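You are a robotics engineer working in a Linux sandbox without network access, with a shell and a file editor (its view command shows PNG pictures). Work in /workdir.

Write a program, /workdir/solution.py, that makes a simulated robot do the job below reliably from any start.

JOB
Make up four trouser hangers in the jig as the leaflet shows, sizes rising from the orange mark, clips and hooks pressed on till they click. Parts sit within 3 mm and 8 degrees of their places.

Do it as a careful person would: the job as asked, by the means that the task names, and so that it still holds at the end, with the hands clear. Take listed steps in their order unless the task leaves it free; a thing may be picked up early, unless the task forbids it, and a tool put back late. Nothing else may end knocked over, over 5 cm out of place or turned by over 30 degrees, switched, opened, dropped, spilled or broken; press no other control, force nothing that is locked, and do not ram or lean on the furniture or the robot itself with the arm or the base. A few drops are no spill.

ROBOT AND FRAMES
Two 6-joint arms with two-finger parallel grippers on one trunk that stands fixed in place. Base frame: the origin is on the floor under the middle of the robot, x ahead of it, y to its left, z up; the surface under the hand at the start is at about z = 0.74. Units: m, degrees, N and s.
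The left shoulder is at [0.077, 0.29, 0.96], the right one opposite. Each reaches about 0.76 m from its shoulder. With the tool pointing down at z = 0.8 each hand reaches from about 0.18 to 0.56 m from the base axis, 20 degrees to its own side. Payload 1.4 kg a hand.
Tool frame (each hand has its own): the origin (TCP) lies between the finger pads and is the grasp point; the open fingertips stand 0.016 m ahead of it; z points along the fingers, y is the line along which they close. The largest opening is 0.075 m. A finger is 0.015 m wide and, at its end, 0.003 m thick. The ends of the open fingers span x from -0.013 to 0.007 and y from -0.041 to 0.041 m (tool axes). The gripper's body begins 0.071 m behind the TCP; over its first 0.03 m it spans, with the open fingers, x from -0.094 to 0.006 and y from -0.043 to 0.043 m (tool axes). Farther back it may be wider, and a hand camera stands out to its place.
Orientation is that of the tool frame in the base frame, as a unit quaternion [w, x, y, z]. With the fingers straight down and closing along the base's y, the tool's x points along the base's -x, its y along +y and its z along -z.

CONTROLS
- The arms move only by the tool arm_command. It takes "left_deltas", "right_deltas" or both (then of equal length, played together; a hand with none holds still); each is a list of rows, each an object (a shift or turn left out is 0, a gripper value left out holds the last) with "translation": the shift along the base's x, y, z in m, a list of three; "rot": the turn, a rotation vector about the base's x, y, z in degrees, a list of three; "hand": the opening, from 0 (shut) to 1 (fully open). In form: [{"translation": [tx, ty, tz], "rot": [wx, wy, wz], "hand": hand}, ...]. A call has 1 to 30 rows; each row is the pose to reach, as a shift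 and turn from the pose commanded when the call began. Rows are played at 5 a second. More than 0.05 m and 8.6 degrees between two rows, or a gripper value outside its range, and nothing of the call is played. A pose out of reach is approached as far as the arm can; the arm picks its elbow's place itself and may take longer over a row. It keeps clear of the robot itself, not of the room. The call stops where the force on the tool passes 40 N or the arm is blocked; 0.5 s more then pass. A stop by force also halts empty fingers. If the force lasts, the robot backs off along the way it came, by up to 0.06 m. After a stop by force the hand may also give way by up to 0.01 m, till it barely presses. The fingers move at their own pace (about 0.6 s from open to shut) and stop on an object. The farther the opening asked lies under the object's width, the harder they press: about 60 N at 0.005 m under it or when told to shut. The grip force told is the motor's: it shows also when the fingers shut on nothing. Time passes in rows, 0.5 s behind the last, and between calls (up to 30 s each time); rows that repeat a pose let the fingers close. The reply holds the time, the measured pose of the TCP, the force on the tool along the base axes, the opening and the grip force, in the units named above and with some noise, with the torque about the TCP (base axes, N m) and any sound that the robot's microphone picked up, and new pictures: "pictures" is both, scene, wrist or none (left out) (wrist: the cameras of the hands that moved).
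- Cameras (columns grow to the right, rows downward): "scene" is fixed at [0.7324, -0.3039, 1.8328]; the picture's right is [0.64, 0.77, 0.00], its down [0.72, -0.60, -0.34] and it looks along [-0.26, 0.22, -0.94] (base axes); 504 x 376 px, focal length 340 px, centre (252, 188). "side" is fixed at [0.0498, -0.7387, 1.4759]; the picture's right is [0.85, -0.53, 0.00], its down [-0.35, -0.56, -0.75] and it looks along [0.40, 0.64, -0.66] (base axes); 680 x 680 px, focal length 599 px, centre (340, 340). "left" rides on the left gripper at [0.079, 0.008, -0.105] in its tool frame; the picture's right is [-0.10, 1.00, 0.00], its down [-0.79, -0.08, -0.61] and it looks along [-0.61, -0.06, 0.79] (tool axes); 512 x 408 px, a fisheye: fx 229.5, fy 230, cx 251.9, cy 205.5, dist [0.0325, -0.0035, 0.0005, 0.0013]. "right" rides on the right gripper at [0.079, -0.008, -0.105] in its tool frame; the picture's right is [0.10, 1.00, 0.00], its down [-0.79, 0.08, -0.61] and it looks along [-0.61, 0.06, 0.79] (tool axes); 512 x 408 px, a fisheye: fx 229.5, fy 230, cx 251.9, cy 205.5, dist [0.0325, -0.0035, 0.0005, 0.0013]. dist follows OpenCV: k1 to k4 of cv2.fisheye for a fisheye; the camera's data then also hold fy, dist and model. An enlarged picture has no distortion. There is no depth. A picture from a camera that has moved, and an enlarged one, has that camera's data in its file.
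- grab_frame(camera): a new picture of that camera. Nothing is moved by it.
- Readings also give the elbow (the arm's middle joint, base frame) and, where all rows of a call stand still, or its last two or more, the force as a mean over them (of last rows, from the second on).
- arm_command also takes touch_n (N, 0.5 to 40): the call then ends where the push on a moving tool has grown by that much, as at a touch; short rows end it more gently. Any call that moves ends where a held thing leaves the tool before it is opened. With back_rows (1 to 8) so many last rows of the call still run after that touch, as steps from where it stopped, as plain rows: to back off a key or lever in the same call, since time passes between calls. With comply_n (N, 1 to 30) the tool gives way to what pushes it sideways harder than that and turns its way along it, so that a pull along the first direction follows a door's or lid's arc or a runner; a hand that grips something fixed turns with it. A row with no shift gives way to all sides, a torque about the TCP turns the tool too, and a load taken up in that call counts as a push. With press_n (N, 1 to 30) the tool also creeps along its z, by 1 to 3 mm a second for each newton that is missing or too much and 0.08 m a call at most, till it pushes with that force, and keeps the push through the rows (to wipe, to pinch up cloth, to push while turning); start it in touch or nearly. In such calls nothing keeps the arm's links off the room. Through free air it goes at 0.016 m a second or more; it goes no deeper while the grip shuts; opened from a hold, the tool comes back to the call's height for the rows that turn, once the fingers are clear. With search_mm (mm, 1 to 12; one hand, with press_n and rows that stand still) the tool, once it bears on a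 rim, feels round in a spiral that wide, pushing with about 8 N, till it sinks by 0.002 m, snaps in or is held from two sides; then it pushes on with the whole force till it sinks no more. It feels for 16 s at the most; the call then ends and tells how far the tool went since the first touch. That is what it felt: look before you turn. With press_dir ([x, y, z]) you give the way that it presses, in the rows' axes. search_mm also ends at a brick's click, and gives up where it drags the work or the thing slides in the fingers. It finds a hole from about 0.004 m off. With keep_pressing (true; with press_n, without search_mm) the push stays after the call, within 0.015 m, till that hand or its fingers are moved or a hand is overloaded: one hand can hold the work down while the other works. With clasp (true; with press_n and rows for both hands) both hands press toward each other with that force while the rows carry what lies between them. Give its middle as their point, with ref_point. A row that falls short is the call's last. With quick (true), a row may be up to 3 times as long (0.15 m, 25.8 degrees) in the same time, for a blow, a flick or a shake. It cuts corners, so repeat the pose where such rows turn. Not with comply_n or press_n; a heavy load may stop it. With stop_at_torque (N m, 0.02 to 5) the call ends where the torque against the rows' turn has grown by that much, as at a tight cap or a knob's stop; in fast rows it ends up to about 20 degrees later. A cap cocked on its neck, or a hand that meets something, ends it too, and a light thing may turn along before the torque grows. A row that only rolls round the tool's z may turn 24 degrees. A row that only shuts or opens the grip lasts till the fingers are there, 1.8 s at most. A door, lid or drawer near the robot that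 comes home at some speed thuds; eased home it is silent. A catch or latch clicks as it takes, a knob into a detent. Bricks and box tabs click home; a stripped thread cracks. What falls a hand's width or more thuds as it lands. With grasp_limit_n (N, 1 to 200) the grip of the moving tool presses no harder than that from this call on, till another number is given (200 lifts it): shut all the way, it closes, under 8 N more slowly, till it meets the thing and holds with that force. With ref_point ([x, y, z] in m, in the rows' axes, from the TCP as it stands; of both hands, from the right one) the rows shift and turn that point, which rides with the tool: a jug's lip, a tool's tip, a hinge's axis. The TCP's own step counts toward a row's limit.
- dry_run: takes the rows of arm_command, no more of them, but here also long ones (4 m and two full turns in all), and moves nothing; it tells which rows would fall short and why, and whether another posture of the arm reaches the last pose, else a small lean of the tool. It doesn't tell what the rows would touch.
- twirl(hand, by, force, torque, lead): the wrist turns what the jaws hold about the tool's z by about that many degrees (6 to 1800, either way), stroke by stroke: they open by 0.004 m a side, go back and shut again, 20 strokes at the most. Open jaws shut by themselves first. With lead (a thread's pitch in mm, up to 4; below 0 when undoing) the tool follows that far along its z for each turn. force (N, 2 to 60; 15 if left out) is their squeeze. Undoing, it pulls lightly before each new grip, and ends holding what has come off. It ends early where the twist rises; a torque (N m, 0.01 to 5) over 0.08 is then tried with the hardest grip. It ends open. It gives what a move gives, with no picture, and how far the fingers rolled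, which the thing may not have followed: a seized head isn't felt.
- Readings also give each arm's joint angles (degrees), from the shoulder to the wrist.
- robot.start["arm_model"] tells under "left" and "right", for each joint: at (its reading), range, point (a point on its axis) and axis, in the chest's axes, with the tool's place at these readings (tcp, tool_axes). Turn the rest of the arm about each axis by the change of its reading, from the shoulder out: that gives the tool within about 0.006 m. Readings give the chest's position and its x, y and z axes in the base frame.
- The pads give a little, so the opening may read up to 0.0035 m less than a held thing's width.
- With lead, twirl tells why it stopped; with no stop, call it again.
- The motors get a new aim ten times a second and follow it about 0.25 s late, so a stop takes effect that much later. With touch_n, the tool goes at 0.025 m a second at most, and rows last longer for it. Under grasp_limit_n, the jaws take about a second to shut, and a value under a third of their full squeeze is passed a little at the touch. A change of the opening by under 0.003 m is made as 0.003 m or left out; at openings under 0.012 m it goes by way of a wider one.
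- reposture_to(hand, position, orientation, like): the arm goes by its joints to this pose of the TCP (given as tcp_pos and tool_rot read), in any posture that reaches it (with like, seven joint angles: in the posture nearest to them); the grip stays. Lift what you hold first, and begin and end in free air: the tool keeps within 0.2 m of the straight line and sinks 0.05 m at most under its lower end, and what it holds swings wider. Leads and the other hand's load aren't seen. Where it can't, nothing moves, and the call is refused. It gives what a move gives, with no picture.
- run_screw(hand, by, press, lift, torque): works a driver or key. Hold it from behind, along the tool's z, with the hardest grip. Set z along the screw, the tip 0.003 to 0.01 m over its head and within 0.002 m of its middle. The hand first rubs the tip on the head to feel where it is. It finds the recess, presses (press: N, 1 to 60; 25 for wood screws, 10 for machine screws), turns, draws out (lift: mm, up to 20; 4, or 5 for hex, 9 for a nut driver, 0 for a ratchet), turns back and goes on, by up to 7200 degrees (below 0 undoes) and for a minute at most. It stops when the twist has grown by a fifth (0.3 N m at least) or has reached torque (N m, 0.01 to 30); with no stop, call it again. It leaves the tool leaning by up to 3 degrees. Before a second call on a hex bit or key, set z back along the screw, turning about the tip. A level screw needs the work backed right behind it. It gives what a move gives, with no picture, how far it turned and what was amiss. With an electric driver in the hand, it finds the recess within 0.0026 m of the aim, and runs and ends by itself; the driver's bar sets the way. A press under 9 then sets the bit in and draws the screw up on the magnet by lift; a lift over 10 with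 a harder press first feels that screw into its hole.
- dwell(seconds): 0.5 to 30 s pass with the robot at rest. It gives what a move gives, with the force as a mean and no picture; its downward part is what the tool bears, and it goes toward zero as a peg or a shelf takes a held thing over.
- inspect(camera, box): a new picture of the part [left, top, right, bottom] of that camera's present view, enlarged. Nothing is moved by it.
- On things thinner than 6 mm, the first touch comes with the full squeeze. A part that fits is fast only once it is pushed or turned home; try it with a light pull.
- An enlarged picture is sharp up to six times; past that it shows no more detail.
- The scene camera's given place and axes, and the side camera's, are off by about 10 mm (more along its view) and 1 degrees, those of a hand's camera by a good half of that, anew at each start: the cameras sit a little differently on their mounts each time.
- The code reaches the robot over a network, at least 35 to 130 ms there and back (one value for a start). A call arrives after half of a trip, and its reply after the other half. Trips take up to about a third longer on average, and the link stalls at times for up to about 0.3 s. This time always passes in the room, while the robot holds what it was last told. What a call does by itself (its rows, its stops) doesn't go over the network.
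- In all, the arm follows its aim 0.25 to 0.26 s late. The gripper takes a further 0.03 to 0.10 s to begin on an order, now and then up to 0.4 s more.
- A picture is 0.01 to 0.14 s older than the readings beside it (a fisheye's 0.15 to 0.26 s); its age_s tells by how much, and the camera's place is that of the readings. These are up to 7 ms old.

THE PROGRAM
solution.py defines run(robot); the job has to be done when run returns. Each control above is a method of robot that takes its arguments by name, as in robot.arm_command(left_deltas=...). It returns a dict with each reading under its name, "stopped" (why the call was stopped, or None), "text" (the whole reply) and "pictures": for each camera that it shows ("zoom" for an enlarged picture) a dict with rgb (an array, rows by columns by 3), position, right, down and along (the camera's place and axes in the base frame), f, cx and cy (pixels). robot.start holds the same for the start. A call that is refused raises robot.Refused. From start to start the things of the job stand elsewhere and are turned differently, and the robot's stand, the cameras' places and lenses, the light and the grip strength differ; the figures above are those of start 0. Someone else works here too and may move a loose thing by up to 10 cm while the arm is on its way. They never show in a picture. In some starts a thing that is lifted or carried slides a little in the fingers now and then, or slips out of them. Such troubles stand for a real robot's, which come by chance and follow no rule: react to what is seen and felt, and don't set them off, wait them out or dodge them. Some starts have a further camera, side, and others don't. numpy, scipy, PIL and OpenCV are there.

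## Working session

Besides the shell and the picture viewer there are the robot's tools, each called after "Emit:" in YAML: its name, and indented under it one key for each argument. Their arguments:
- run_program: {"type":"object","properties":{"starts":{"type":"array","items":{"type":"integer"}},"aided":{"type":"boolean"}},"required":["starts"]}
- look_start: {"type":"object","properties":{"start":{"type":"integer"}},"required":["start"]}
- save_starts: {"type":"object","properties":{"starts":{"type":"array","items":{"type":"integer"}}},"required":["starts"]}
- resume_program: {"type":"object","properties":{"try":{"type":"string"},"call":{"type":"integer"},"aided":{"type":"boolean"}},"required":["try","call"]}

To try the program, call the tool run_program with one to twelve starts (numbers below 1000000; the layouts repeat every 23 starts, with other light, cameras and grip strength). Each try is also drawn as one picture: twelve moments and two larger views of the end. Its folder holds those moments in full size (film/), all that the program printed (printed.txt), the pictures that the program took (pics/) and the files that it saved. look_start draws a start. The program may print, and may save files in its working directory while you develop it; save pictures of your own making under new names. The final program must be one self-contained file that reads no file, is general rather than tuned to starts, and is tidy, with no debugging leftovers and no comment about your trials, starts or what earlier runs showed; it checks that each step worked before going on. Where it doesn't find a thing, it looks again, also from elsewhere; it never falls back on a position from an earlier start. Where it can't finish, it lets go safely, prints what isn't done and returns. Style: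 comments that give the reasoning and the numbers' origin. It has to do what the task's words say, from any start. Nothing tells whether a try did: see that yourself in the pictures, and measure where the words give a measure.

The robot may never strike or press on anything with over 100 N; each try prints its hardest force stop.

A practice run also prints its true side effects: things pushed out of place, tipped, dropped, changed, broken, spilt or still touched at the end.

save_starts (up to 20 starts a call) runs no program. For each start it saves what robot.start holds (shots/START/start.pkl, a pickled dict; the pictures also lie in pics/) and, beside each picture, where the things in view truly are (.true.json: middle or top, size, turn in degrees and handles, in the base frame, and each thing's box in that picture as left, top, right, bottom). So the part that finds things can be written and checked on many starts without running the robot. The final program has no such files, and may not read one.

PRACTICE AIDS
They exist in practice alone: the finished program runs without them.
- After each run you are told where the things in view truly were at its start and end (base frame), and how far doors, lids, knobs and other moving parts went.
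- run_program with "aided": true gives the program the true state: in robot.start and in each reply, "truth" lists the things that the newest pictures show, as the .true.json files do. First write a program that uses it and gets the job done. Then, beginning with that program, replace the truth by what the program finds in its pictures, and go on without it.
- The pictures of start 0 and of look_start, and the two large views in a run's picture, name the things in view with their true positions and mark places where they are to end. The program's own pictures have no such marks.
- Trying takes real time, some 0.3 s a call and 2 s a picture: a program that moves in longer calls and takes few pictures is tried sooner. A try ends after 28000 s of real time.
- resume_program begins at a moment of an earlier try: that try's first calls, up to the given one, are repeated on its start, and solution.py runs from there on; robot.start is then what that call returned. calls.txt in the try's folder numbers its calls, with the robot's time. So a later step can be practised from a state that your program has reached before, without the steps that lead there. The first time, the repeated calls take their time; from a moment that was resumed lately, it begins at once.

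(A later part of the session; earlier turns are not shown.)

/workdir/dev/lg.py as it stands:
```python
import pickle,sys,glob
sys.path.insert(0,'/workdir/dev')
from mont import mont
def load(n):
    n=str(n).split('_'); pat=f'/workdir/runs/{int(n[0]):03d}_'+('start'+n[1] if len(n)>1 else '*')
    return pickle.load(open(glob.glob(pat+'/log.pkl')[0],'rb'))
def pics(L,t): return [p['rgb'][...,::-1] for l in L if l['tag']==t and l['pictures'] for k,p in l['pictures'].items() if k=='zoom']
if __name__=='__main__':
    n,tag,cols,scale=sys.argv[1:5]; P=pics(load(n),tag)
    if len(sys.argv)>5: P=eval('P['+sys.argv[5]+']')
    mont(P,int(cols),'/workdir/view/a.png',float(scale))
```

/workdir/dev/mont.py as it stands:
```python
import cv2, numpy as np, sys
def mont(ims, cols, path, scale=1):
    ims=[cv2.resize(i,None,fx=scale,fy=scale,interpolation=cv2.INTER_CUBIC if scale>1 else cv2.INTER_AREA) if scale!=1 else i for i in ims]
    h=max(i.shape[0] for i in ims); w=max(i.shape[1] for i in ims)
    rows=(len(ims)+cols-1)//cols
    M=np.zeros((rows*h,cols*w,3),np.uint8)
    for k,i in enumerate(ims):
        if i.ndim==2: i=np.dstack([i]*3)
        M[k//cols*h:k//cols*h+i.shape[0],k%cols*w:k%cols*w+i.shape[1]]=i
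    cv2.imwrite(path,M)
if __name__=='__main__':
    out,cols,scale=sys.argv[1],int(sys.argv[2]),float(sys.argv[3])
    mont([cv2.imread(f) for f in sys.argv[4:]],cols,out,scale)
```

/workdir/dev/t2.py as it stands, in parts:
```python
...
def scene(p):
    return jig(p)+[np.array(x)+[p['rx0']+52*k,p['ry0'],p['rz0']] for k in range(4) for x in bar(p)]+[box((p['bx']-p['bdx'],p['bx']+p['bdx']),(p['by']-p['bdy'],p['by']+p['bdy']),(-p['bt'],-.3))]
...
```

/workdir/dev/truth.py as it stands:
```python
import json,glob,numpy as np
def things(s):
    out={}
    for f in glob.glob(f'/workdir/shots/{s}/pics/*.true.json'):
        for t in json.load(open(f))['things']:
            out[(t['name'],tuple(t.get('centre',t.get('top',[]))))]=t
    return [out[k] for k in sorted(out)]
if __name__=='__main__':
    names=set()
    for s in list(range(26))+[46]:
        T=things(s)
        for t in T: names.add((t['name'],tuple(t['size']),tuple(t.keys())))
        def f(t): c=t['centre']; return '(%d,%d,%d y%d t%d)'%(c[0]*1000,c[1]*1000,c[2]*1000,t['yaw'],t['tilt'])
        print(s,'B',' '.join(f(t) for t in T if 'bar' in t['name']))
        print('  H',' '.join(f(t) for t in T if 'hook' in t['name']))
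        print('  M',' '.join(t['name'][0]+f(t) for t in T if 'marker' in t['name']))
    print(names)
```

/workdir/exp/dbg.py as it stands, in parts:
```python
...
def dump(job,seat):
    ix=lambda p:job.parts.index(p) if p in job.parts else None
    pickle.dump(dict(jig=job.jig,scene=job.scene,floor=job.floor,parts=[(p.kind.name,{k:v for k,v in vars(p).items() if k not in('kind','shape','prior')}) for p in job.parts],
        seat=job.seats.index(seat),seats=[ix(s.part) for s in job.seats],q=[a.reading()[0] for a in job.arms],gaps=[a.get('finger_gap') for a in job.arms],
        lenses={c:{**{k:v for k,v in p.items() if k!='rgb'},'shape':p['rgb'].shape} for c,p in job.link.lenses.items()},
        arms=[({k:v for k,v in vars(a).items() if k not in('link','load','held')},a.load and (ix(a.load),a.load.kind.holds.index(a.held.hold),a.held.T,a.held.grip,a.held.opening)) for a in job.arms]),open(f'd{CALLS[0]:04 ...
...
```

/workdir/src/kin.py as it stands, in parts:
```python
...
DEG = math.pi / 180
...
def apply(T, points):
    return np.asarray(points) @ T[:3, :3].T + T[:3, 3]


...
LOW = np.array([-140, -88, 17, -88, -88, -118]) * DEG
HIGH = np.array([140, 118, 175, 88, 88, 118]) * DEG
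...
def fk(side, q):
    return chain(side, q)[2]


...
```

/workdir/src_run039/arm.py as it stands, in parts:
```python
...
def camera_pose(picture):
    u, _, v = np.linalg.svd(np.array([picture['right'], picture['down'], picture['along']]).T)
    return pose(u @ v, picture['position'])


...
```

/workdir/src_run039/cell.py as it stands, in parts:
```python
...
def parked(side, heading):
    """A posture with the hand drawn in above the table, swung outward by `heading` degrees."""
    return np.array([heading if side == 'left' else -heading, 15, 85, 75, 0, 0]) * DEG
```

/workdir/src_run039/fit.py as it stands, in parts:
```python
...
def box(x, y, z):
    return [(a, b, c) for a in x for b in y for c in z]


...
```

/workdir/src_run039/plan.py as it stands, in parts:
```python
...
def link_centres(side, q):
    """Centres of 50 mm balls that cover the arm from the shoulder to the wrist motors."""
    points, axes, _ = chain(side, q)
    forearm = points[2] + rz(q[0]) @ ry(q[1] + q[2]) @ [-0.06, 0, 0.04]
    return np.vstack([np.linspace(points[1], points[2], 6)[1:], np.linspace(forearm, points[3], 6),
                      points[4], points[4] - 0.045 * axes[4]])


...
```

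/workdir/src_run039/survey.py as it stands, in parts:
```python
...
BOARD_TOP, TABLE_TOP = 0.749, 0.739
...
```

View /workdir/view/b.png

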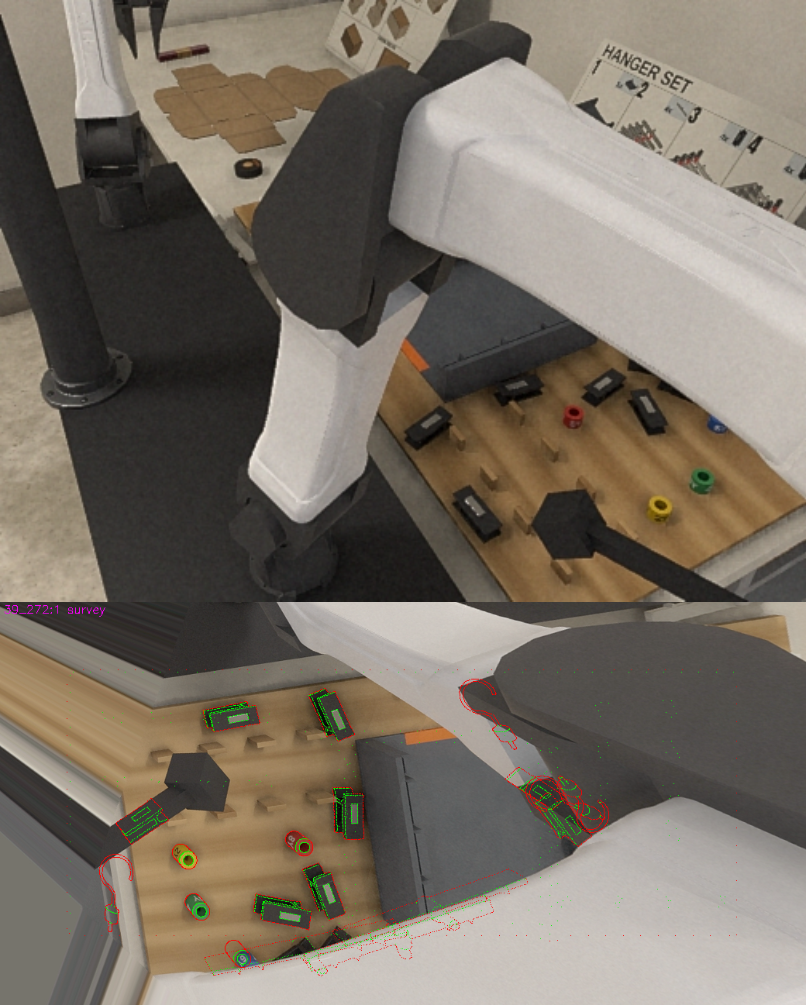

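```bash
cd /workdir/dev && cat > x273.py <<'E'
from lib import *
seen={}
for f in glob.glob('/workdir/runs/*_start*/pics/000_scene.json')+glob.glob('/workdir/shots/*/pics/*scene.json'):
    if f.endswith('true.json'): continue
    s=f.split('/')[3]; s=int(s.split('start')[-1].split('_')[0])
    seen[s]=(json.load(open(f)),os.path.exists(f.replace('scene','side')))
print(len(seen))
pickle.dump(seen,open('scenes.pkl','wb'))
rows=sorted((round(p['position'][2],2),s,np.round(p['position'],2).tolist(),round(p['f']),sd) for s,(p,sd) in seen.items())
for r in rows[:45]: print(r[1],r[1]%23,r[2],r[3],r[4])
P=np.array([p['position'] for p,_ in seen.values()]); print(P.min(0),P.max(0)); print(np.mean([sd for _,sd in seen.values()]))
E
python3 x273.py
```

```text
63
272 19 [-0.03, -0.66, 1.4] 477 True
3 3 [0.69, 0.11, 1.79] 472 True
17 17 [0.06, -0.13, 1.79] 449 True
234 4 [0.24, -0.4, 1.79] 420 True
236 6 [0.68, -0.15, 1.79] 453 True
6 6 [0.65, 0.06, 1.8] 498 True
8 8 [0.0, 0.01, 1.8] 480 True
19 19 [0.66, 0.1, 1.8] 491 True
233 3 [0.57, -0.17, 1.8] 404 True
193 9 [0.08, 0.34, 1.81] 384 True
195 11 [0.1, -0.13, 1.81] 445 True
196 12 [0.1, -0.23, 1.81] 423 True
274 21 [0.74, -0.15, 1.81] 449 True
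238 8 [0.17, -0.2, 1.82] 427 True
0 0 [0.73, -0.3, 1.83] 340 True
15 15 [0.0, 0.02, 1.83] 507 True
197 13 [0.06, 0.09, 1.83] 429 True
263 10 [0.19, 0.26, 1.83] 450 True
13 13 [0.09, 0.12, 1.84] 426 True
16 16 [0.19, 0.27, 1.84] 361 True
23 0 [0.16, -0.28, 1.84] 446 True
204 20 [0.19, -0.28, 1.84] 456 True
258 5 [0.06, -0.26, 1.84] 477 True
4 4 [0.21, 0.12, 1.85] 373 True
7 7 [0.16, -0.25, 1.85] 382 True
11 11 [0.2, -0.05, 1.85] 419 True
198 14 [0.16, 0.14, 1.85] 342 True
2 2 [0.1, 0.14, 1.86] 455 True
9 9 [0.05, -0.02, 1.86] 466 True
14 14 [0.62, 0.11, 1.86] 424 True
22 22 [0.17, -0.27, 1.86] 438 True
239 9 [0.09, -0.06, 1.86] 458 True
255 2 [0.2, -0.23, 1.86] 446 True
273 20 [0.24, -0.24, 1.86] 454 True
10 10 [0.24, -0.07, 1.87] 439 True
194 10 [0.51, 0.01, 1.87] 407 True
230 0 [0.23, 0.19, 1.87] 400 True
240 10 [0.24, 0.1, 1.87] 462 True
275 22 [0.14, 0.24, 1.87] 411 True
1 1 [0.26, 0.04, 1.88] 442 True
12 12 [0.22, -0.01, 1.88] 426 True
20 20 [0.27, -0.17, 1.88] 460 True
188 4 [0.24, -0.06, 1.88] 416 True
254 1 [0.62, 0.1, 1.88] 415 True
266 13 [0.2, -0.03, 1.88] 385 True
[-0.13 -0.66  1.4 ] [0.74 0.38 2.21]
1.0
```

Emit:
save_starts:
  starts: [1000,1001,1002,1003,1004,1005,1006,1007,1008,1009,1010,1011,1012,1013,1014,1015,1016,1017,1018,1019]

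```text
shots/1000: start.pkl, pics/000_scene.true.json, pics/000_right.true.json, pics/000_left.true.json, pics/000_side.true.json
shots/1001: start.pkl, pics/000_scene.true.json, pics/000_right.true.json, pics/000_left.true.json, pics/000_side.true.json
shots/1002: start.pkl, pics/000_scene.true.json, pics/000_right.true.json, pics/000_left.true.json, pics/000_side.true.json
shots/1003: start.pkl, pics/000_scene.true.json, pics/000_right.true.json, pics/000_left.true.json, pics/000_side.true.json
shots/1004: start.pkl, pics/000_scene.true.json, pics/000_right.true.json, pics/000_left.true.json, pics/000_side.true.json
shots/1005: start.pkl, pics/000_scene.true.json, pics/000_right.true.json, pics/000_left.true.json, pics/000_side.true.json
shots/1006: start.pkl, pics/000_scene.true.json, pics/000_right.true.json, pics/000_left.true.json, pics/000_side.true.json
shots/1007: start.pkl, pics/000_scene.true.json, pics/000_right.true.json, pics/000_left.true.json, pics/000_side.true.json
shots/1008: start.pkl, pics/000_scene.true.json, pics/000_right.true.json, pics/000_left.true.json, pics/000_side.true.json
shots/1009: start.pkl, pics/000_scene.true.json, pics/000_right.true.json, pics/000_left.true.json, pics/000_side.true.json
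shots/1010: start.pkl, pics/000_scene.true.json, pics/000_right.true.json, pics/000_left.true.json, pics/000_side.true.json
shots/1011: start.pkl, pics/000_scene.true.json, pics/000_right.true.json, pics/000_left.true.json, pics/000_side.true.json
shots/1012: start.pkl, pics/000_scene.true.json, pics/000_right.true.json, pics/000_left.true.json, pics/000_side.true.json
shots/1013: start.pkl, pics/000_scene.true.json, pics/000_right.true.json, pics/000_left.true.json, pics/000_side.true.json
shots/1014: start.pkl, pics/000_scene.true.json, pics/000_right.true.json, pics/000_left.true.json, pics/000_side.true.json
shots/1015: start.pkl, pics/000_scene.true.json, pics/000_right.true.json, pics/000_left.true.json, pics/000_side.true.json
shots/1016: start.pkl, pics/000_scene.true.json, pics/000_right.true.json, pics/000_left.true.json, pics/000_side.true.json
shots/1017: start.pkl, pics/000_scene.true.json, pics/000_right.true.json, pics/000_left.true.json, pics/000_side.true.json
shots/1018: start.pkl, pics/000_scene.true.json, pics/000_right.true.json, pics/000_left.true.json, pics/000_side.true.json
shots/1019: start.pkl, pics/000_scene.true.json, pics/000_right.true.json, pics/000_left.true.json, pics/000_side.true.json
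```

```bash
cd /workdir && df -h . | tail -1 && cat src/arm.py
```

```text
/dev/vda        252G  7.2G   74G   9% /

# ---------------------------------------------------------------- cameras and arms
def camera_pose(picture):
    u, _, v = np.linalg.svd(np.array([picture['right'], picture['down'], picture['along']]).T)
    return pose(u @ v, picture['position'])


class Trouble(Exception):
    """A step did not work out."""


class DeadEnd(Exception):
    """The job cannot be finished."""


class Link:
    """The robot, with its newest readings."""

    def __init__(self, robot):
        self.robot, self.read, self.lenses = robot, dict(robot.start), robot.start['pictures']
        self.clicks = 0

    def call(self, name, **arguments):
        try:
            reply = getattr(self.robot, name)(**arguments)
        except self.robot.Refused as refusal:
            raise Trouble(f'the robot refused a call ({refusal})') from None
        self.read.update(reply)
        # A part snaps as it goes home, and pops if it comes off again.
        heard = ' '.join(line for line in reply['text'].split('\n') if line.startswith('heard'))
        self.clicks += heard.count('snap') + heard.count('click') - heard.count('pop')
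        return reply

    def enlarge(self, camera, T, points, margin):
        """A picture of the points and a margin round them, from the camera thought to be at T."""
        lens = self.lenses[camera]
        c = apply(inv(T), np.atleast_2d(points))
        far = norm(c, axis=1)[:, None]
        sideways = np.cross(c, [0, 1, 0]) / far
        c = np.vstack([c + s * margin * d for s in (-1, 1) for d in (sideways, np.cross(c, sideways) / far)])
        if 'dist' in lens:
            r = np.hypot(c[:, 0], c[:, 1]) + 1e-9
            angle = np.minimum(np.arctan2(r, c[:, 2]), 62 * DEG)
            flat = c[:, :2] * (angle * (1 + lens['dist'][0] * angle ** 2) / r)[:, None]
            # An enlarged picture is rectified, so the corners of a wide one would take up most of it.
            flat = np.clip(flat, [-0.62, -0.8], [0.62, 0.7])
        else:
            flat = c[:, :2] / c[:, 2:]
        pixels = flat * lens['f'] + [lens['cx'], lens['cy']]
        size = np.array(lens['rgb'].shape[1::-1])
        low = np.clip(np.floor(pixels.min(0)), 0, size - 30)
        high = np.clip(np.ceil(pixels.max(0)), low + 30, size)
        return self.call('inspect', camera=camera, box=[int(v) for v in (*low, *high)])['pictures']['zoom']


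class Arm:
    STIFFNESS = np.array([330, 435, 370, 14, 14, 14])
    # Unknowns: camera shift and turn on its mount, joint zeros, sag of four joints, shift of the base.
    DOUBT = np.r_[[0.005] * 3, [0.4 * DEG] * 3, np.array([1.5, 1, 1, 2.5, 2.5, 3]) * DEG,
                  np.array([0.06, 0.15, 0.3, 0.3]) * DEG, 0.02, 0.02, 0.004, 0.7 * DEG, 0.7 * DEG]

    def __init__(self, link, side):
        self.link, self.side = link, side
        self.errors, self.errors_cov = np.zeros(len(self.DOUBT)), np.diag(self.DOUBT ** 2)
        self.nominal_mount = inv(self.reading()[1]) @ camera_pose(link.lenses[side])
        self.load = self.held = self.balance = None

    def get(self, name):
        return self.link.read[f'{self.side}_{name}']

    def reading(self):
        """Joint angles and tool pose as read. The position is told more finely than the angles."""
        q = joints_of(self.side, self.get('joint angles'))
        return q, pose(fk(self.side, q)[:3, :3], self.get('tcp_pos'))

    def bent(self, q, errors):
        """How far the joints truly are from their readings: a zero error, and sag under the links' weight."""
        points, axes, T = chain(self.side, q)
        centres = np.array([*(points[1:4] + points[2:5]) / 2, apply(T, [-0.044, 0, -0.11])])
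        weights = -9.81 * np.array([1.5, 1.0, 0.5, 1.1])
        levers = np.array([weights[j:] @ (centres[j:] - points[j + 1]) for j in range(4)])
        torques = axes[1:5, 0] * levers[:, 1] - axes[1:5, 1] * levers[:, 0]
        return errors[6:12] + np.r_[0, errors[12:16] * torques, 0]

    def footing(self, errors):
        return pose(rot([*errors[19:], 0]), BASE[self.side] + errors[16:19]) @ pose(None, -BASE[self.side])

    def true_pose(self, q, errors=None):
        errors = self.errors if errors is None else errors
        return self.footing(errors) @ fk(self.side, q + self.bent(q, errors))

    def tool(self, errors=None):
        q, T = self.reading()
        true = self.true_pose(q, errors)
        true[:3, 3] += T[:3, 3] - fk(self.side, q)[:3, 3]
        return true

    def mount(self, errors=None):
        return nudged(self.nominal_mount, (self.errors if errors is None else errors)[:6])

    def camera(self, errors=None):
        return self.tool(errors) @ self.mount(errors)

    def posture(self, T):
        """Roughly the readings at which the tool is at T, for one pose or many."""
        return ik(self.side, inv(self.footing(self.errors)) @ T) - self.errors[6:12]

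    def ease(self, *poses):
        """The least leeway at these poses. The true elbow may be straight a centimetre before its reading is."""
        postures = np.array([self.posture(T) for T in poses])
        postures[..., 2] = np.minimum(postures[..., 2], ik(self.side, np.array(poses))[..., 2])
        return leeway(postures).min(0)

    def drift(self):
        """How far the tool seems to be from its reading when it points down in the middle of its half of the table."""
        q = ik(self.side, pose(DOWN, (0.4, 0.2 if self.side == 'left' else -0.2, 0.8)))
        return (self.true_pose(q) - fk(self.side, q))[:3, 3]

    def joints_for(self, T):
        """The readings at which the tool truly is at T."""
        q = self.posture(T)
        if leeway(q) < -3:
            raise Trouble('a pose is out of reach')
        return np.clip(q + self.errors[6:12] - self.bent(q, self.errors), LOW, HIGH)

    def slope(self, predict, errors):
        here = predict(errors)
        return np.array([pose_error(predict(errors + d), here) for d in 1e-4 * np.eye(len(errors))]).T / 1e-4

    def learn(self, predict, seen, cov):
        """Kalman update of the arm's errors from one measured pose."""
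        errors = self.errors
        for _ in range(2):
            H = self.slope(predict, errors)
            gain = self.errors_cov @ H.T @ np.linalg.inv(H @ self.errors_cov @ H.T + cov)
            errors = self.errors + gain @ (pose_error(seen, predict(errors)) + H @ (errors - self.errors))
        self.errors, self.errors_cov = errors, self.errors_cov - gain @ H @ self.errors_cov

    def hand_things(self, T):
        half = self.get('finger_gap') / 2
        return [Thing(shape, T @ pose(None, (0, y, 0))) for shape, y in zip([*FINGERS, PALM], (-half, half, 0))]

    def look(self, points, margin, cov=None):
        """A picture is a quarter of a second old, so it only counts if the hand is at rest."""
        for _ in range(3):
            T = self.camera()
            time.sleep(0.3)
            picture = self.link.enlarge(self.side, T, points, margin)
            if norm(pose_error(self.camera(), T) * np.repeat([1, 0.2], 3)) < 0.0007:
                break
            say('NOTE moving', pose_error(self.camera(), T) * U)  #D
        view = View(picture, T, spread(1.0, 0.25) if cov is None else cov)
        view.screens, view.balance = [*self.hand_things(self.tool()), Thing(PLATE, np.eye(4))], self.balance
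        return view

    def send(self, poses, origin, opening=None, **options):
        """Play poses (as read) as rows, which count from `origin`. Tells what kept the arm back, if anything."""
        hand = {} if opening is None else {'hand': float(np.clip(opening / 0.075, 0, 1))}
        rows = [{'translation': d[:3].tolist(), 'rot': (d[3:] / DEG).tolist(), **hand}
                for d in (pose_error(T, origin) for T in poses)]
        reply = self.link.call('arm_command', **{self.side + '_deltas': rows}, **options)
        return reply['stopped'] or ('a pose is out of reach' if 'out of reach' in reply['text'] else None)

    def follow(self, waypoints, pace=1.0, **options):
        """Go through joint readings, in rows of at most 36 mm and 7 degrees times `pace`, easing in and out."""
        q, origin = self.reading()
        fine = [origin]
        for goal in waypoints:
            n = int(np.abs(goal - q).max() / DEG) + 1
            fine += [fk(self.side, q + (goal - q) * (k + 1) / n) for k in range(n)]
            q = goal
        moves = np.array([pose_error(b, a) for a, b in zip(fine, fine[1:])])
        cost = np.maximum(norm(moves[:, :3], axis=1) / 0.036, norm(moves[:, 3:], axis=1) / (7 * DEG))
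        total = np.r_[0, np.cumsum(cost + 1e-9)]
        n = int(total[-1] / pace) + (3 if total[-1] > 0.15 else 1)
        sizes = np.minimum(1, np.minimum(np.arange(n) + 1, np.arange(n)[::-1] + 0.6) / 2)
        poses = []
        for at in np.cumsum(sizes) / sizes.sum() * total[-1]:
            k = min(np.searchsorted(total, at) - 1, len(moves) - 1)
            poses.append(nudged(fine[k], moves[k] * (at - total[k]) / (total[k + 1] - total[k])))
        poses += poses[-1:] * (1 + (n > 8))
        for k in range(0, len(poses), 30):
            stopped = self.send(poses[k:k + 30], origin, **options)
            origin = poses[k:k + 30][-1]
            if stopped:
                raise Trouble(f'the {self.side} arm was stopped ({stopped})')

    def line(self, T, pace=0.35, **options):
        """Take the tool straight to the true pose T."""
        here = self.tool()
        d = pose_error(T, here)
        n = int(max(norm(d[:3]) / 0.008, norm(d[3:]) / (3 * DEG))) + 1
        waypoints = [self.joints_for(nudged(here, d * (k + 1) / n)) for k in range(n)]
        self.follow(waypoints, pace, **options)

    def reach(self, T):
        """Like `line`, but slowly and no farther than to a touch. Tells whether the way was free."""
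        try:
            self.line(T, touch_n=15)
        except Trouble:
            return False
        return True

    def settle(self, T, within, tries=3):
        """Friction leaves the tool a millimetre or two off: send the rest until the readings agree."""
        goal = fk(self.side, self.joints_for(T))
        for _ in range(tries):
            now = self.reading()[1]
            d = pose_error(goal, now)
            # Friction alone shows as up to 12 N; beyond that the tool bears on something.
            if norm(d[:3]) < within and norm(d[3:]) < DEG or norm(self.get('wrist_force')) > 12:
                break
            if self.send([nudged(now, d * np.repeat([0.9, 0.9 if norm(d[3:]) > 0.6 * DEG else 0], 3))], now):
                break

    def grip(self, opening, force=None, rows=1):
        now = self.reading()[1]
        self.send([now] * rows, now, opening, **({} if force is None else {'grasp_limit_n': force}))
        return self.get('finger_gap')

    def close(self, force):
        """Under 8 N the jaws close slowly, so they do not flick a light part away; then they squeeze."""
        self.grip(0, 6)
        return self.grip(0, force, rows=2)

    def feel(self):
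        """Let the robot feel round for a hole under the held part. Its own search gets over the joints' friction."""
        now = self.reading()[1]
        self.send([now] * 3, now, press_n=3, search_mm=4, press_dir=[0, 0, -1])

    def give(self, q, point=(0, 0, 0)):
        """How far each joint's spring gives for each newton with which a point of the tool's frame pushes down."""
        return jacobian(self.side, q, apply(fk(self.side, q), point)).T @ -UP / self.STIFFNESS

    def press(self, point):
        """Push straight down with a point of the tool's frame, ever harder, until something clicks.

        The wrist is so soft that a lower aim alone would swing the fingers sideways. So each joint is sent just as
        far ahead as its spring will give under the force. Play in the joints takes up a third of that again.
        Tells whether the point stayed put: play and give come to 7 mm a step at most, so more means that it slid off.
        """
        q, origin = self.reading()
        clicks, aims, force, step = self.link.clicks, [origin], 0, 0
        # The stiffest fit takes about 25 N, and at 40 N the robot stops by itself.
        while self.link.clicks == clicks and len(aims) < 16 and force < 32 and step < 0.01:
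            aim, before = fk(self.side, q + 4 * len(aims) * self.give(q, point)), apply(self.reading()[1], point)
            if self.send([aim] * 2, aims[-1]):
                break
            aims.append(aim)
            force, step = self.get('wrist_force')[2], norm(apply(self.reading()[1], point) - before)
            say('press', 4 * len(aims) - 4, (apply(self.reading()[1], point) - apply(origin, point)) * 1000, self.get('wrist_force'))  #D
        # After a stop the robot has taken the aim back itself.
        if not self.link.read['stopped']:
            self.send(aims[:0:-1] or aims, aims[-1])
        return step < 0.01
```

Emit:
save_starts:
  starts: [1020,1021,1022,1023,1024,1025,1026,1027,1028,1029,1030,1031,1032,1033,1034,1035,1036,1037,1038,1039]

```text
shots/1020: start.pkl, pics/000_scene.true.json, pics/000_right.true.json, pics/000_left.true.json, pics/000_side.true.json
shots/1021: start.pkl, pics/000_scene.true.json, pics/000_right.true.json, pics/000_left.true.json, pics/000_side.true.json
shots/1022: start.pkl, pics/000_scene.true.json, pics/000_right.true.json, pics/000_left.true.json, pics/000_side.true.json
shots/1023: start.pkl, pics/000_scene.true.json, pics/000_right.true.json, pics/000_left.true.json, pics/000_side.true.json
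shots/1024: start.pkl, pics/000_scene.true.json, pics/000_right.true.json, pics/000_left.true.json, pics/000_side.true.json
shots/1025: start.pkl, pics/000_scene.true.json, pics/000_right.true.json, pics/000_left.true.json, pics/000_side.true.json
shots/1026: start.pkl, pics/000_scene.true.json, pics/000_right.true.json, pics/000_left.true.json, pics/000_side.true.json
shots/1027: start.pkl, pics/000_scene.true.json, pics/000_right.true.json, pics/000_left.true.json, pics/000_side.true.json
shots/1028: start.pkl, pics/000_scene.true.json, pics/000_right.true.json, pics/000_left.true.json, pics/000_side.true.json
shots/1029: start.pkl, pics/000_scene.true.json, pics/000_right.true.json, pics/000_left.true.json, pics/000_side.true.json
shots/1030: start.pkl, pics/000_scene.true.json, pics/000_right.true.json, pics/000_left.true.json, pics/000_side.true.json
shots/1031: start.pkl, pics/000_scene.true.json, pics/000_right.true.json, pics/000_left.true.json, pics/000_side.true.json
shots/1032: start.pkl, pics/000_scene.true.json, pics/000_right.true.json, pics/000_left.true.json, pics/000_side.true.json
shots/1033: start.pkl, pics/000_scene.true.json, pics/000_right.true.json, pics/000_left.true.json, pics/000_side.true.json
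shots/1034: start.pkl, pics/000_scene.true.json, pics/000_right.true.json, pics/000_left.true.json, pics/000_side.true.json
shots/1035: start.pkl, pics/000_scene.true.json, pics/000_right.true.json, pics/000_left.true.json, pics/000_side.true.json
shots/1036: start.pkl, pics/000_scene.true.json, pics/000_right.true.json, pics/000_left.true.json, pics/000_side.true.json
shots/1037: start.pkl, pics/000_scene.true.json, pics/000_right.true.json, pics/000_left.true.json, pics/000_side.true.json
shots/1038: start.pkl, pics/000_scene.true.json, pics/000_right.true.json, pics/000_left.true.json, pics/000_side.true.json
shots/1039: start.pkl, pics/000_scene.true.json, pics/000_right.true.json, pics/000_left.true.json, pics/000_side.true.json
```

Emit:
save_starts:
  starts: [1040,1041,1042,1043,1044,1045,1046,1047,1048,1049,1050,1051,1052,1053,1054,1055,1056,1057,1058,1059]

```text
shots/1040: start.pkl, pics/000_scene.true.json, pics/000_right.true.json, pics/000_left.true.json, pics/000_side.true.json
shots/1041: start.pkl, pics/000_scene.true.json, pics/000_right.true.json, pics/000_left.true.json, pics/000_side.true.json
shots/1042: start.pkl, pics/000_scene.true.json, pics/000_right.true.json, pics/000_left.true.json, pics/000_side.true.json
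shots/1043: start.pkl, pics/000_scene.true.json, pics/000_right.true.json, pics/000_left.true.json, pics/000_side.true.json
shots/1044: start.pkl, pics/000_scene.true.json, pics/000_right.true.json, pics/000_left.true.json, pics/000_side.true.json
shots/1045: start.pkl, pics/000_scene.true.json, pics/000_right.true.json, pics/000_left.true.json, pics/000_side.true.json
shots/1046: start.pkl, pics/000_scene.true.json, pics/000_right.true.json, pics/000_left.true.json, pics/000_side.true.json
shots/1047: start.pkl, pics/000_scene.true.json, pics/000_right.true.json, pics/000_left.true.json, pics/000_side.true.json
shots/1048: start.pkl, pics/000_scene.true.json, pics/000_right.true.json, pics/000_left.true.json, pics/000_side.true.json
shots/1049: start.pkl, pics/000_scene.true.json, pics/000_right.true.json, pics/000_left.true.json, pics/000_side.true.json
shots/1050: start.pkl, pics/000_scene.true.json, pics/000_right.true.json, pics/000_left.true.json, pics/000_side.true.json
shots/1051: start.pkl, pics/000_scene.true.json, pics/000_right.true.json, pics/000_left.true.json, pics/000_side.true.json
shots/1052: start.pkl, pics/000_scene.true.json, pics/000_right.true.json, pics/000_left.true.json, pics/000_side.true.json
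shots/1053: start.pkl, pics/000_scene.true.json, pics/000_right.true.json, pics/000_left.true.json, pics/000_side.true.json
shots/1054: start.pkl, pics/000_scene.true.json, pics/000_right.true.json, pics/000_left.true.json, pics/000_side.true.json
shots/1055: start.pkl, pics/000_scene.true.json, pics/000_right.true.json, pics/000_left.true.json, pics/000_side.true.json
shots/1056: start.pkl, pics/000_scene.true.json, pics/000_right.true.json, pics/000_left.true.json, pics/000_side.true.json
shots/1057: start.pkl, pics/000_scene.true.json, pics/000_right.true.json, pics/000_left.true.json, pics/000_side.true.json
shots/1058: start.pkl, pics/000_scene.true.json, pics/000_right.true.json, pics/000_left.true.json, pics/000_side.true.json
shots/1059: start.pkl, pics/000_scene.true.json, pics/000_right.true.json, pics/000_left.true.json, pics/000_side.true.json
```

Emit:
save_starts:
  starts: [1060,1061,1062,1063,1064,1065,1066,1067,1068,1069,1070,1071,1072,1073,1074,1075,1076,1077,1078,1079]

```text
shots/1060: start.pkl, pics/000_scene.true.json, pics/000_right.true.json, pics/000_left.true.json, pics/000_side.true.json
shots/1061: start.pkl, pics/000_scene.true.json, pics/000_right.true.json, pics/000_left.true.json, pics/000_side.true.json
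shots/1062: start.pkl, pics/000_scene.true.json, pics/000_right.true.json, pics/000_left.true.json, pics/000_side.true.json
shots/1063: start.pkl, pics/000_scene.true.json, pics/000_right.true.json, pics/000_left.true.json, pics/000_side.true.json
shots/1064: start.pkl, pics/000_scene.true.json, pics/000_right.true.json, pics/000_left.true.json, pics/000_side.true.json
shots/1065: start.pkl, pics/000_scene.true.json, pics/000_right.true.json, pics/000_left.true.json, pics/000_side.true.json
shots/1066: start.pkl, pics/000_scene.true.json, pics/000_right.true.json, pics/000_left.true.json, pics/000_side.true.json
shots/1067: start.pkl, pics/000_scene.true.json, pics/000_right.true.json, pics/000_left.true.json, pics/000_side.true.json
shots/1068: start.pkl, pics/000_scene.true.json, pics/000_right.true.json, pics/000_left.true.json, pics/000_side.true.json
shots/1069: start.pkl, pics/000_scene.true.json, pics/000_right.true.json, pics/000_left.true.json, pics/000_side.true.json
shots/1070: start.pkl, pics/000_scene.true.json, pics/000_right.true.json, pics/000_left.true.json, pics/000_side.true.json
shots/1071: start.pkl, pics/000_scene.true.json, pics/000_right.true.json, pics/000_left.true.json, pics/000_side.true.json
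shots/1072: start.pkl, pics/000_scene.true.json, pics/000_right.true.json, pics/000_left.true.json, pics/000_side.true.json
shots/1073: start.pkl, pics/000_scene.true.json, pics/000_right.true.json, pics/000_left.true.json, pics/000_side.true.json
shots/1074: start.pkl, pics/000_scene.true.json, pics/000_right.true.json, pics/000_left.true.json, pics/000_side.true.json
shots/1075: start.pkl, pics/000_scene.true.json, pics/000_right.true.json, pics/000_left.true.json, pics/000_side.true.json
shots/1076: start.pkl, pics/000_scene.true.json, pics/000_right.true.json, pics/000_left.true.json, pics/000_side.true.json
shots/1077: start.pkl, pics/000_scene.true.json, pics/000_right.true.json, pics/000_left.true.json, pics/000_side.true.json
shots/1078: start.pkl, pics/000_scene.true.json, pics/000_right.true.json, pics/000_left.true.json, pics/000_side.true.json
shots/1079: start.pkl, pics/000_scene.true.json, pics/000_right.true.json, pics/000_left.true.json, pics/000_side.true.json
```

Emit:
save_starts:
  starts: [1080,1081,1082,1083,1084,1085,1086,1087,1088,1089,1090,1091,1092,1093,1094,1095,1096,1097,1098,1099]

```text
shots/1080: start.pkl, pics/000_scene.true.json, pics/000_right.true.json, pics/000_left.true.json, pics/000_side.true.json
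shots/1081: start.pkl, pics/000_scene.true.json, pics/000_right.true.json, pics/000_left.true.json, pics/000_side.true.json
shots/1082: start.pkl, pics/000_scene.true.json, pics/000_right.true.json, pics/000_left.true.json, pics/000_side.true.json
shots/1083: start.pkl, pics/000_scene.true.json, pics/000_right.true.json, pics/000_left.true.json, pics/000_side.true.json
shots/1084: start.pkl, pics/000_scene.true.json, pics/000_right.true.json, pics/000_left.true.json, pics/000_side.true.json
shots/1085: start.pkl, pics/000_scene.true.json, pics/000_right.true.json, pics/000_left.true.json, pics/000_side.true.json
shots/1086: start.pkl, pics/000_scene.true.json, pics/000_right.true.json, pics/000_left.true.json, pics/000_side.true.json
shots/1087: start.pkl, pics/000_scene.true.json, pics/000_right.true.json, pics/000_left.true.json, pics/000_side.true.json
shots/1088: start.pkl, pics/000_scene.true.json, pics/000_right.true.json, pics/000_left.true.json, pics/000_side.true.json
shots/1089: start.pkl, pics/000_scene.true.json, pics/000_right.true.json, pics/000_left.true.json, pics/000_side.true.json
shots/1090: start.pkl, pics/000_scene.true.json, pics/000_right.true.json, pics/000_left.true.json, pics/000_side.true.json
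shots/1091: start.pkl, pics/000_scene.true.json, pics/000_right.true.json, pics/000_left.true.json, pics/000_side.true.json
shots/1092: start.pkl, pics/000_scene.true.json, pics/000_right.true.json, pics/000_left.true.json, pics/000_side.true.json
shots/1093: start.pkl, pics/000_scene.true.json, pics/000_right.true.json, pics/000_left.true.json, pics/000_side.true.json
shots/1094: start.pkl, pics/000_scene.true.json, pics/000_right.true.json, pics/000_left.true.json, pics/000_side.true.json
shots/1095: start.pkl, pics/000_scene.true.json, pics/000_right.true.json, pics/000_left.true.json, pics/000_side.true.json
shots/1096: start.pkl, pics/000_scene.true.json, pics/000_right.true.json, pics/000_left.true.json, pics/000_side.true.json
shots/1097: start.pkl, pics/000_scene.true.json, pics/000_right.true.json, pics/000_left.true.json, pics/000_side.true.json
shots/1098: start.pkl, pics/000_scene.true.json, pics/000_right.true.json, pics/000_left.true.json, pics/000_side.true.json
shots/1099: start.pkl, pics/000_scene.true.json, pics/000_right.true.json, pics/000_left.true.json, pics/000_side.true.json
```

```bash
cd /workdir/dev && python3 - <<'E'
import glob,json,os,numpy as np
seen={}
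for f in glob.glob('/workdir/runs/*_start*/pics/000_scene.json')+glob.glob('/workdir/shots/*/pics/000_scene.json'):
    s=int(f.split('/')[3].split('start')[-1].split('_')[0])
    g=f.replace('scene','side')
    seen[s]=(json.load(open(f)),json.load(open(g)) if os.path.exists(g) else None)
print(len(seen),sum(v[1] is not None for v in seen.values()))
rows=sorted((round(p['position'][2],2),s,np.round(p['position'],2).tolist(),round(p['f']),np.round(p['along'],2).tolist()) for s,(p,sd) in seen.items())
for r in rows[:14]: print(r[1],r[1]%23,r[2],r[3],r[4])
P=np.array([p['position'] for p,_ in seen.values()]); print(np.percentile(P,[0,2,10,50,90,98,100],axis=0).round(2))
P=np.array([p['position'] for _,p in seen.values() if p]); print(np.percentile(P,[0,2,10,50,90,98,100],axis=0).round(2))
E
```

```text
163 163
272 19 [-0.03, -0.66, 1.4] 477 [0.38, 0.7, -0.6]
3 3 [0.69, 0.11, 1.79] 472 [-0.33, -0.0, -0.94]
17 17 [0.06, -0.13, 1.79] 449 [0.35, 0.13, -0.93]
234 4 [0.24, -0.4, 1.79] 420 [0.1, 0.32, -0.94]
236 6 [0.68, -0.15, 1.79] 453 [-0.32, 0.07, -0.94]
1053 18 [0.2, -0.26, 1.79] 423 [0.12, 0.27, -0.96]
1075 17 [0.11, -0.18, 1.79] 466 [0.31, 0.2, -0.93]
6 6 [0.65, 0.06, 1.8] 498 [-0.3, -0.1, -0.95]
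8 8 [0.0, 0.01, 1.8] 480 [0.44, 0.02, -0.9]
19 19 [0.66, 0.1, 1.8] 491 [-0.29, -0.04, -0.95]
233 3 [0.57, -0.17, 1.8] 404 [-0.22, 0.23, -0.95]
1000 11 [0.02, -0.08, 1.8] 512 [0.37, 0.1, -0.92]
1023 11 [0.04, -0.1, 1.8] 504 [0.35, 0.12, -0.93]
1062 4 [0.15, -0.32, 1.8] 443 [0.19, 0.28, -0.94]
[[-0.13 -0.66  1.4 ]
 [-0.04 -0.41  1.79]
 [ 0.04 -0.3   1.81]
 [ 0.19 -0.03  1.86]
 [ 0.59  0.28  2.19]
 [ 0.7   0.37  2.21]
 [ 0.74  0.4   2.24]]
[[-0.68 -1.45  1.22]
 [-0.42 -1.17  1.38]
 [-0.1  -0.98  1.42]
 [ 0.57 -0.69  1.63]
 [ 0.78  0.64  1.93]
 [ 0.84  0.86  2.14]
 [ 0.87  1.08  2.28]]
```

```bash
cd /workdir/dev && cat > x274.py <<'E'
from lib import *
from collections import Counter
seen={}
for f in glob.glob('/workdir/runs/*_start*/pics/000_scene.json')+glob.glob('/workdir/shots/*/pics/000_scene.json'):
    s=int(f.split('/')[3].split('start')[-1].split('_')[0]); seen[s]=json.load(open(f))['position']
    g=f.replace('scene','side')
    if s>=1000: seen[-s]=json.load(open(g))['position']
def shadow(side,q,eye):
    table=np.array(box(np.linspace(0.28,0.62,8),np.linspace(-0.42,0.42,15),(BOARD_TOP,)))
    balls=np.vstack([link_centres(side,q),apply(fk(side,q),[(-0.03,0,-0.06),(-0.03,0,-0.13)])])
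    rays=(table-eye)/norm(table-eye,axis=1)[:,None]
    return (norm(np.cross(rays[:,None],balls-eye),axis=2).min(1)<0.06).mean()
H=(70,45,20,-20,100)
C=Counter(); W=[]
for s,eye in seen.items():
    o={side:[round(100*shadow(side,parked(side,h),np.array(eye))) for h in H] for side in ('left','right')}
    if s==272: print(o)
    if s>=0: W.append((max(o['left'][0],o['right'][0]),s,np.round(eye,2).tolist(),o))
for w in sorted(W,reverse=True)[:10]: print(w)
print(LOW/DEG,HIGH/DEG)
E
python3 x274.py
```

```text
{'left': [0, 0, 0, 0, 0], 'right': [82, 54, 45, 32, 69]}
(82, 272, [-0.03, -0.66, 1.4], {'left': [0, 0, 0, 0, 0], 'right': [82, 54, 45, 32, 69]})
(2, 5, [-0.13, -0.37, 2.13], {'left': [0, 0, 0, 8, 0], 'right': [2, 7, 19, 22, 0]})
(1, 249, [-0.06, 0.38, 2.13], {'left': [1, 7, 20, 22, 0], 'right': [0, 0, 0, 8, 0]})
(0, 1099, [0.15, -0.14, 1.81], {'left': [0, 0, 0, 15, 0], 'right': [0, 0, 0, 28, 0]})
(0, 1098, [0.24, 0.05, 1.85], {'left': [0, 0, 0, 28, 0], 'right': [0, 0, 0, 22, 0]})
(0, 1097, [0.04, 0.13, 2.2], {'left': [0, 0, 4, 21, 0], 'right': [0, 0, 0, 21, 0]})
(0, 1096, [0.34, 0.04, 1.9], {'left': [0, 0, 0, 21, 0], 'right': [0, 0, 0, 19, 0]})
(0, 1095, [0.23, -0.33, 1.81], {'left': [0, 0, 0, 8, 0], 'right': [0, 0, 10, 25, 0]})
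(0, 1094, [0.11, 0.15, 1.85], {'left': [0, 0, 1, 28, 0], 'right': [0, 0, 0, 16, 0]})
(0, 1093, [0.19, 0.08, 1.88], {'left': [0, 0, 0, 26, 0], 'right': [0, 0, 0, 22, 0]})
[-140.  -88.   17.  -88.  -88. -118.] [140. 118. 175.  88.  88. 118.]
```

```bash
cd /workdir && python3 - <<'E'
import cv2,numpy as np,json
d='runs/039_start272/pics/'
a=cv2.imread(d+'000_scene.png'); b=cv2.imread(d+'000_side.png'); print(a.shape,b.shape,json.load(open(d+'000_side.json'))['position'])
b=cv2.resize(b,(b.shape[1]*564//b.shape[0],564)); a=cv2.resize(a,(a.shape[1]*564//a.shape[0],564))
cv2.imwrite('view/b.png',np.hstack([a,b]))
E
```

```text
(376, 504, 3) (680, 680, 3) [0.585, -0.6949, 1.398]
```

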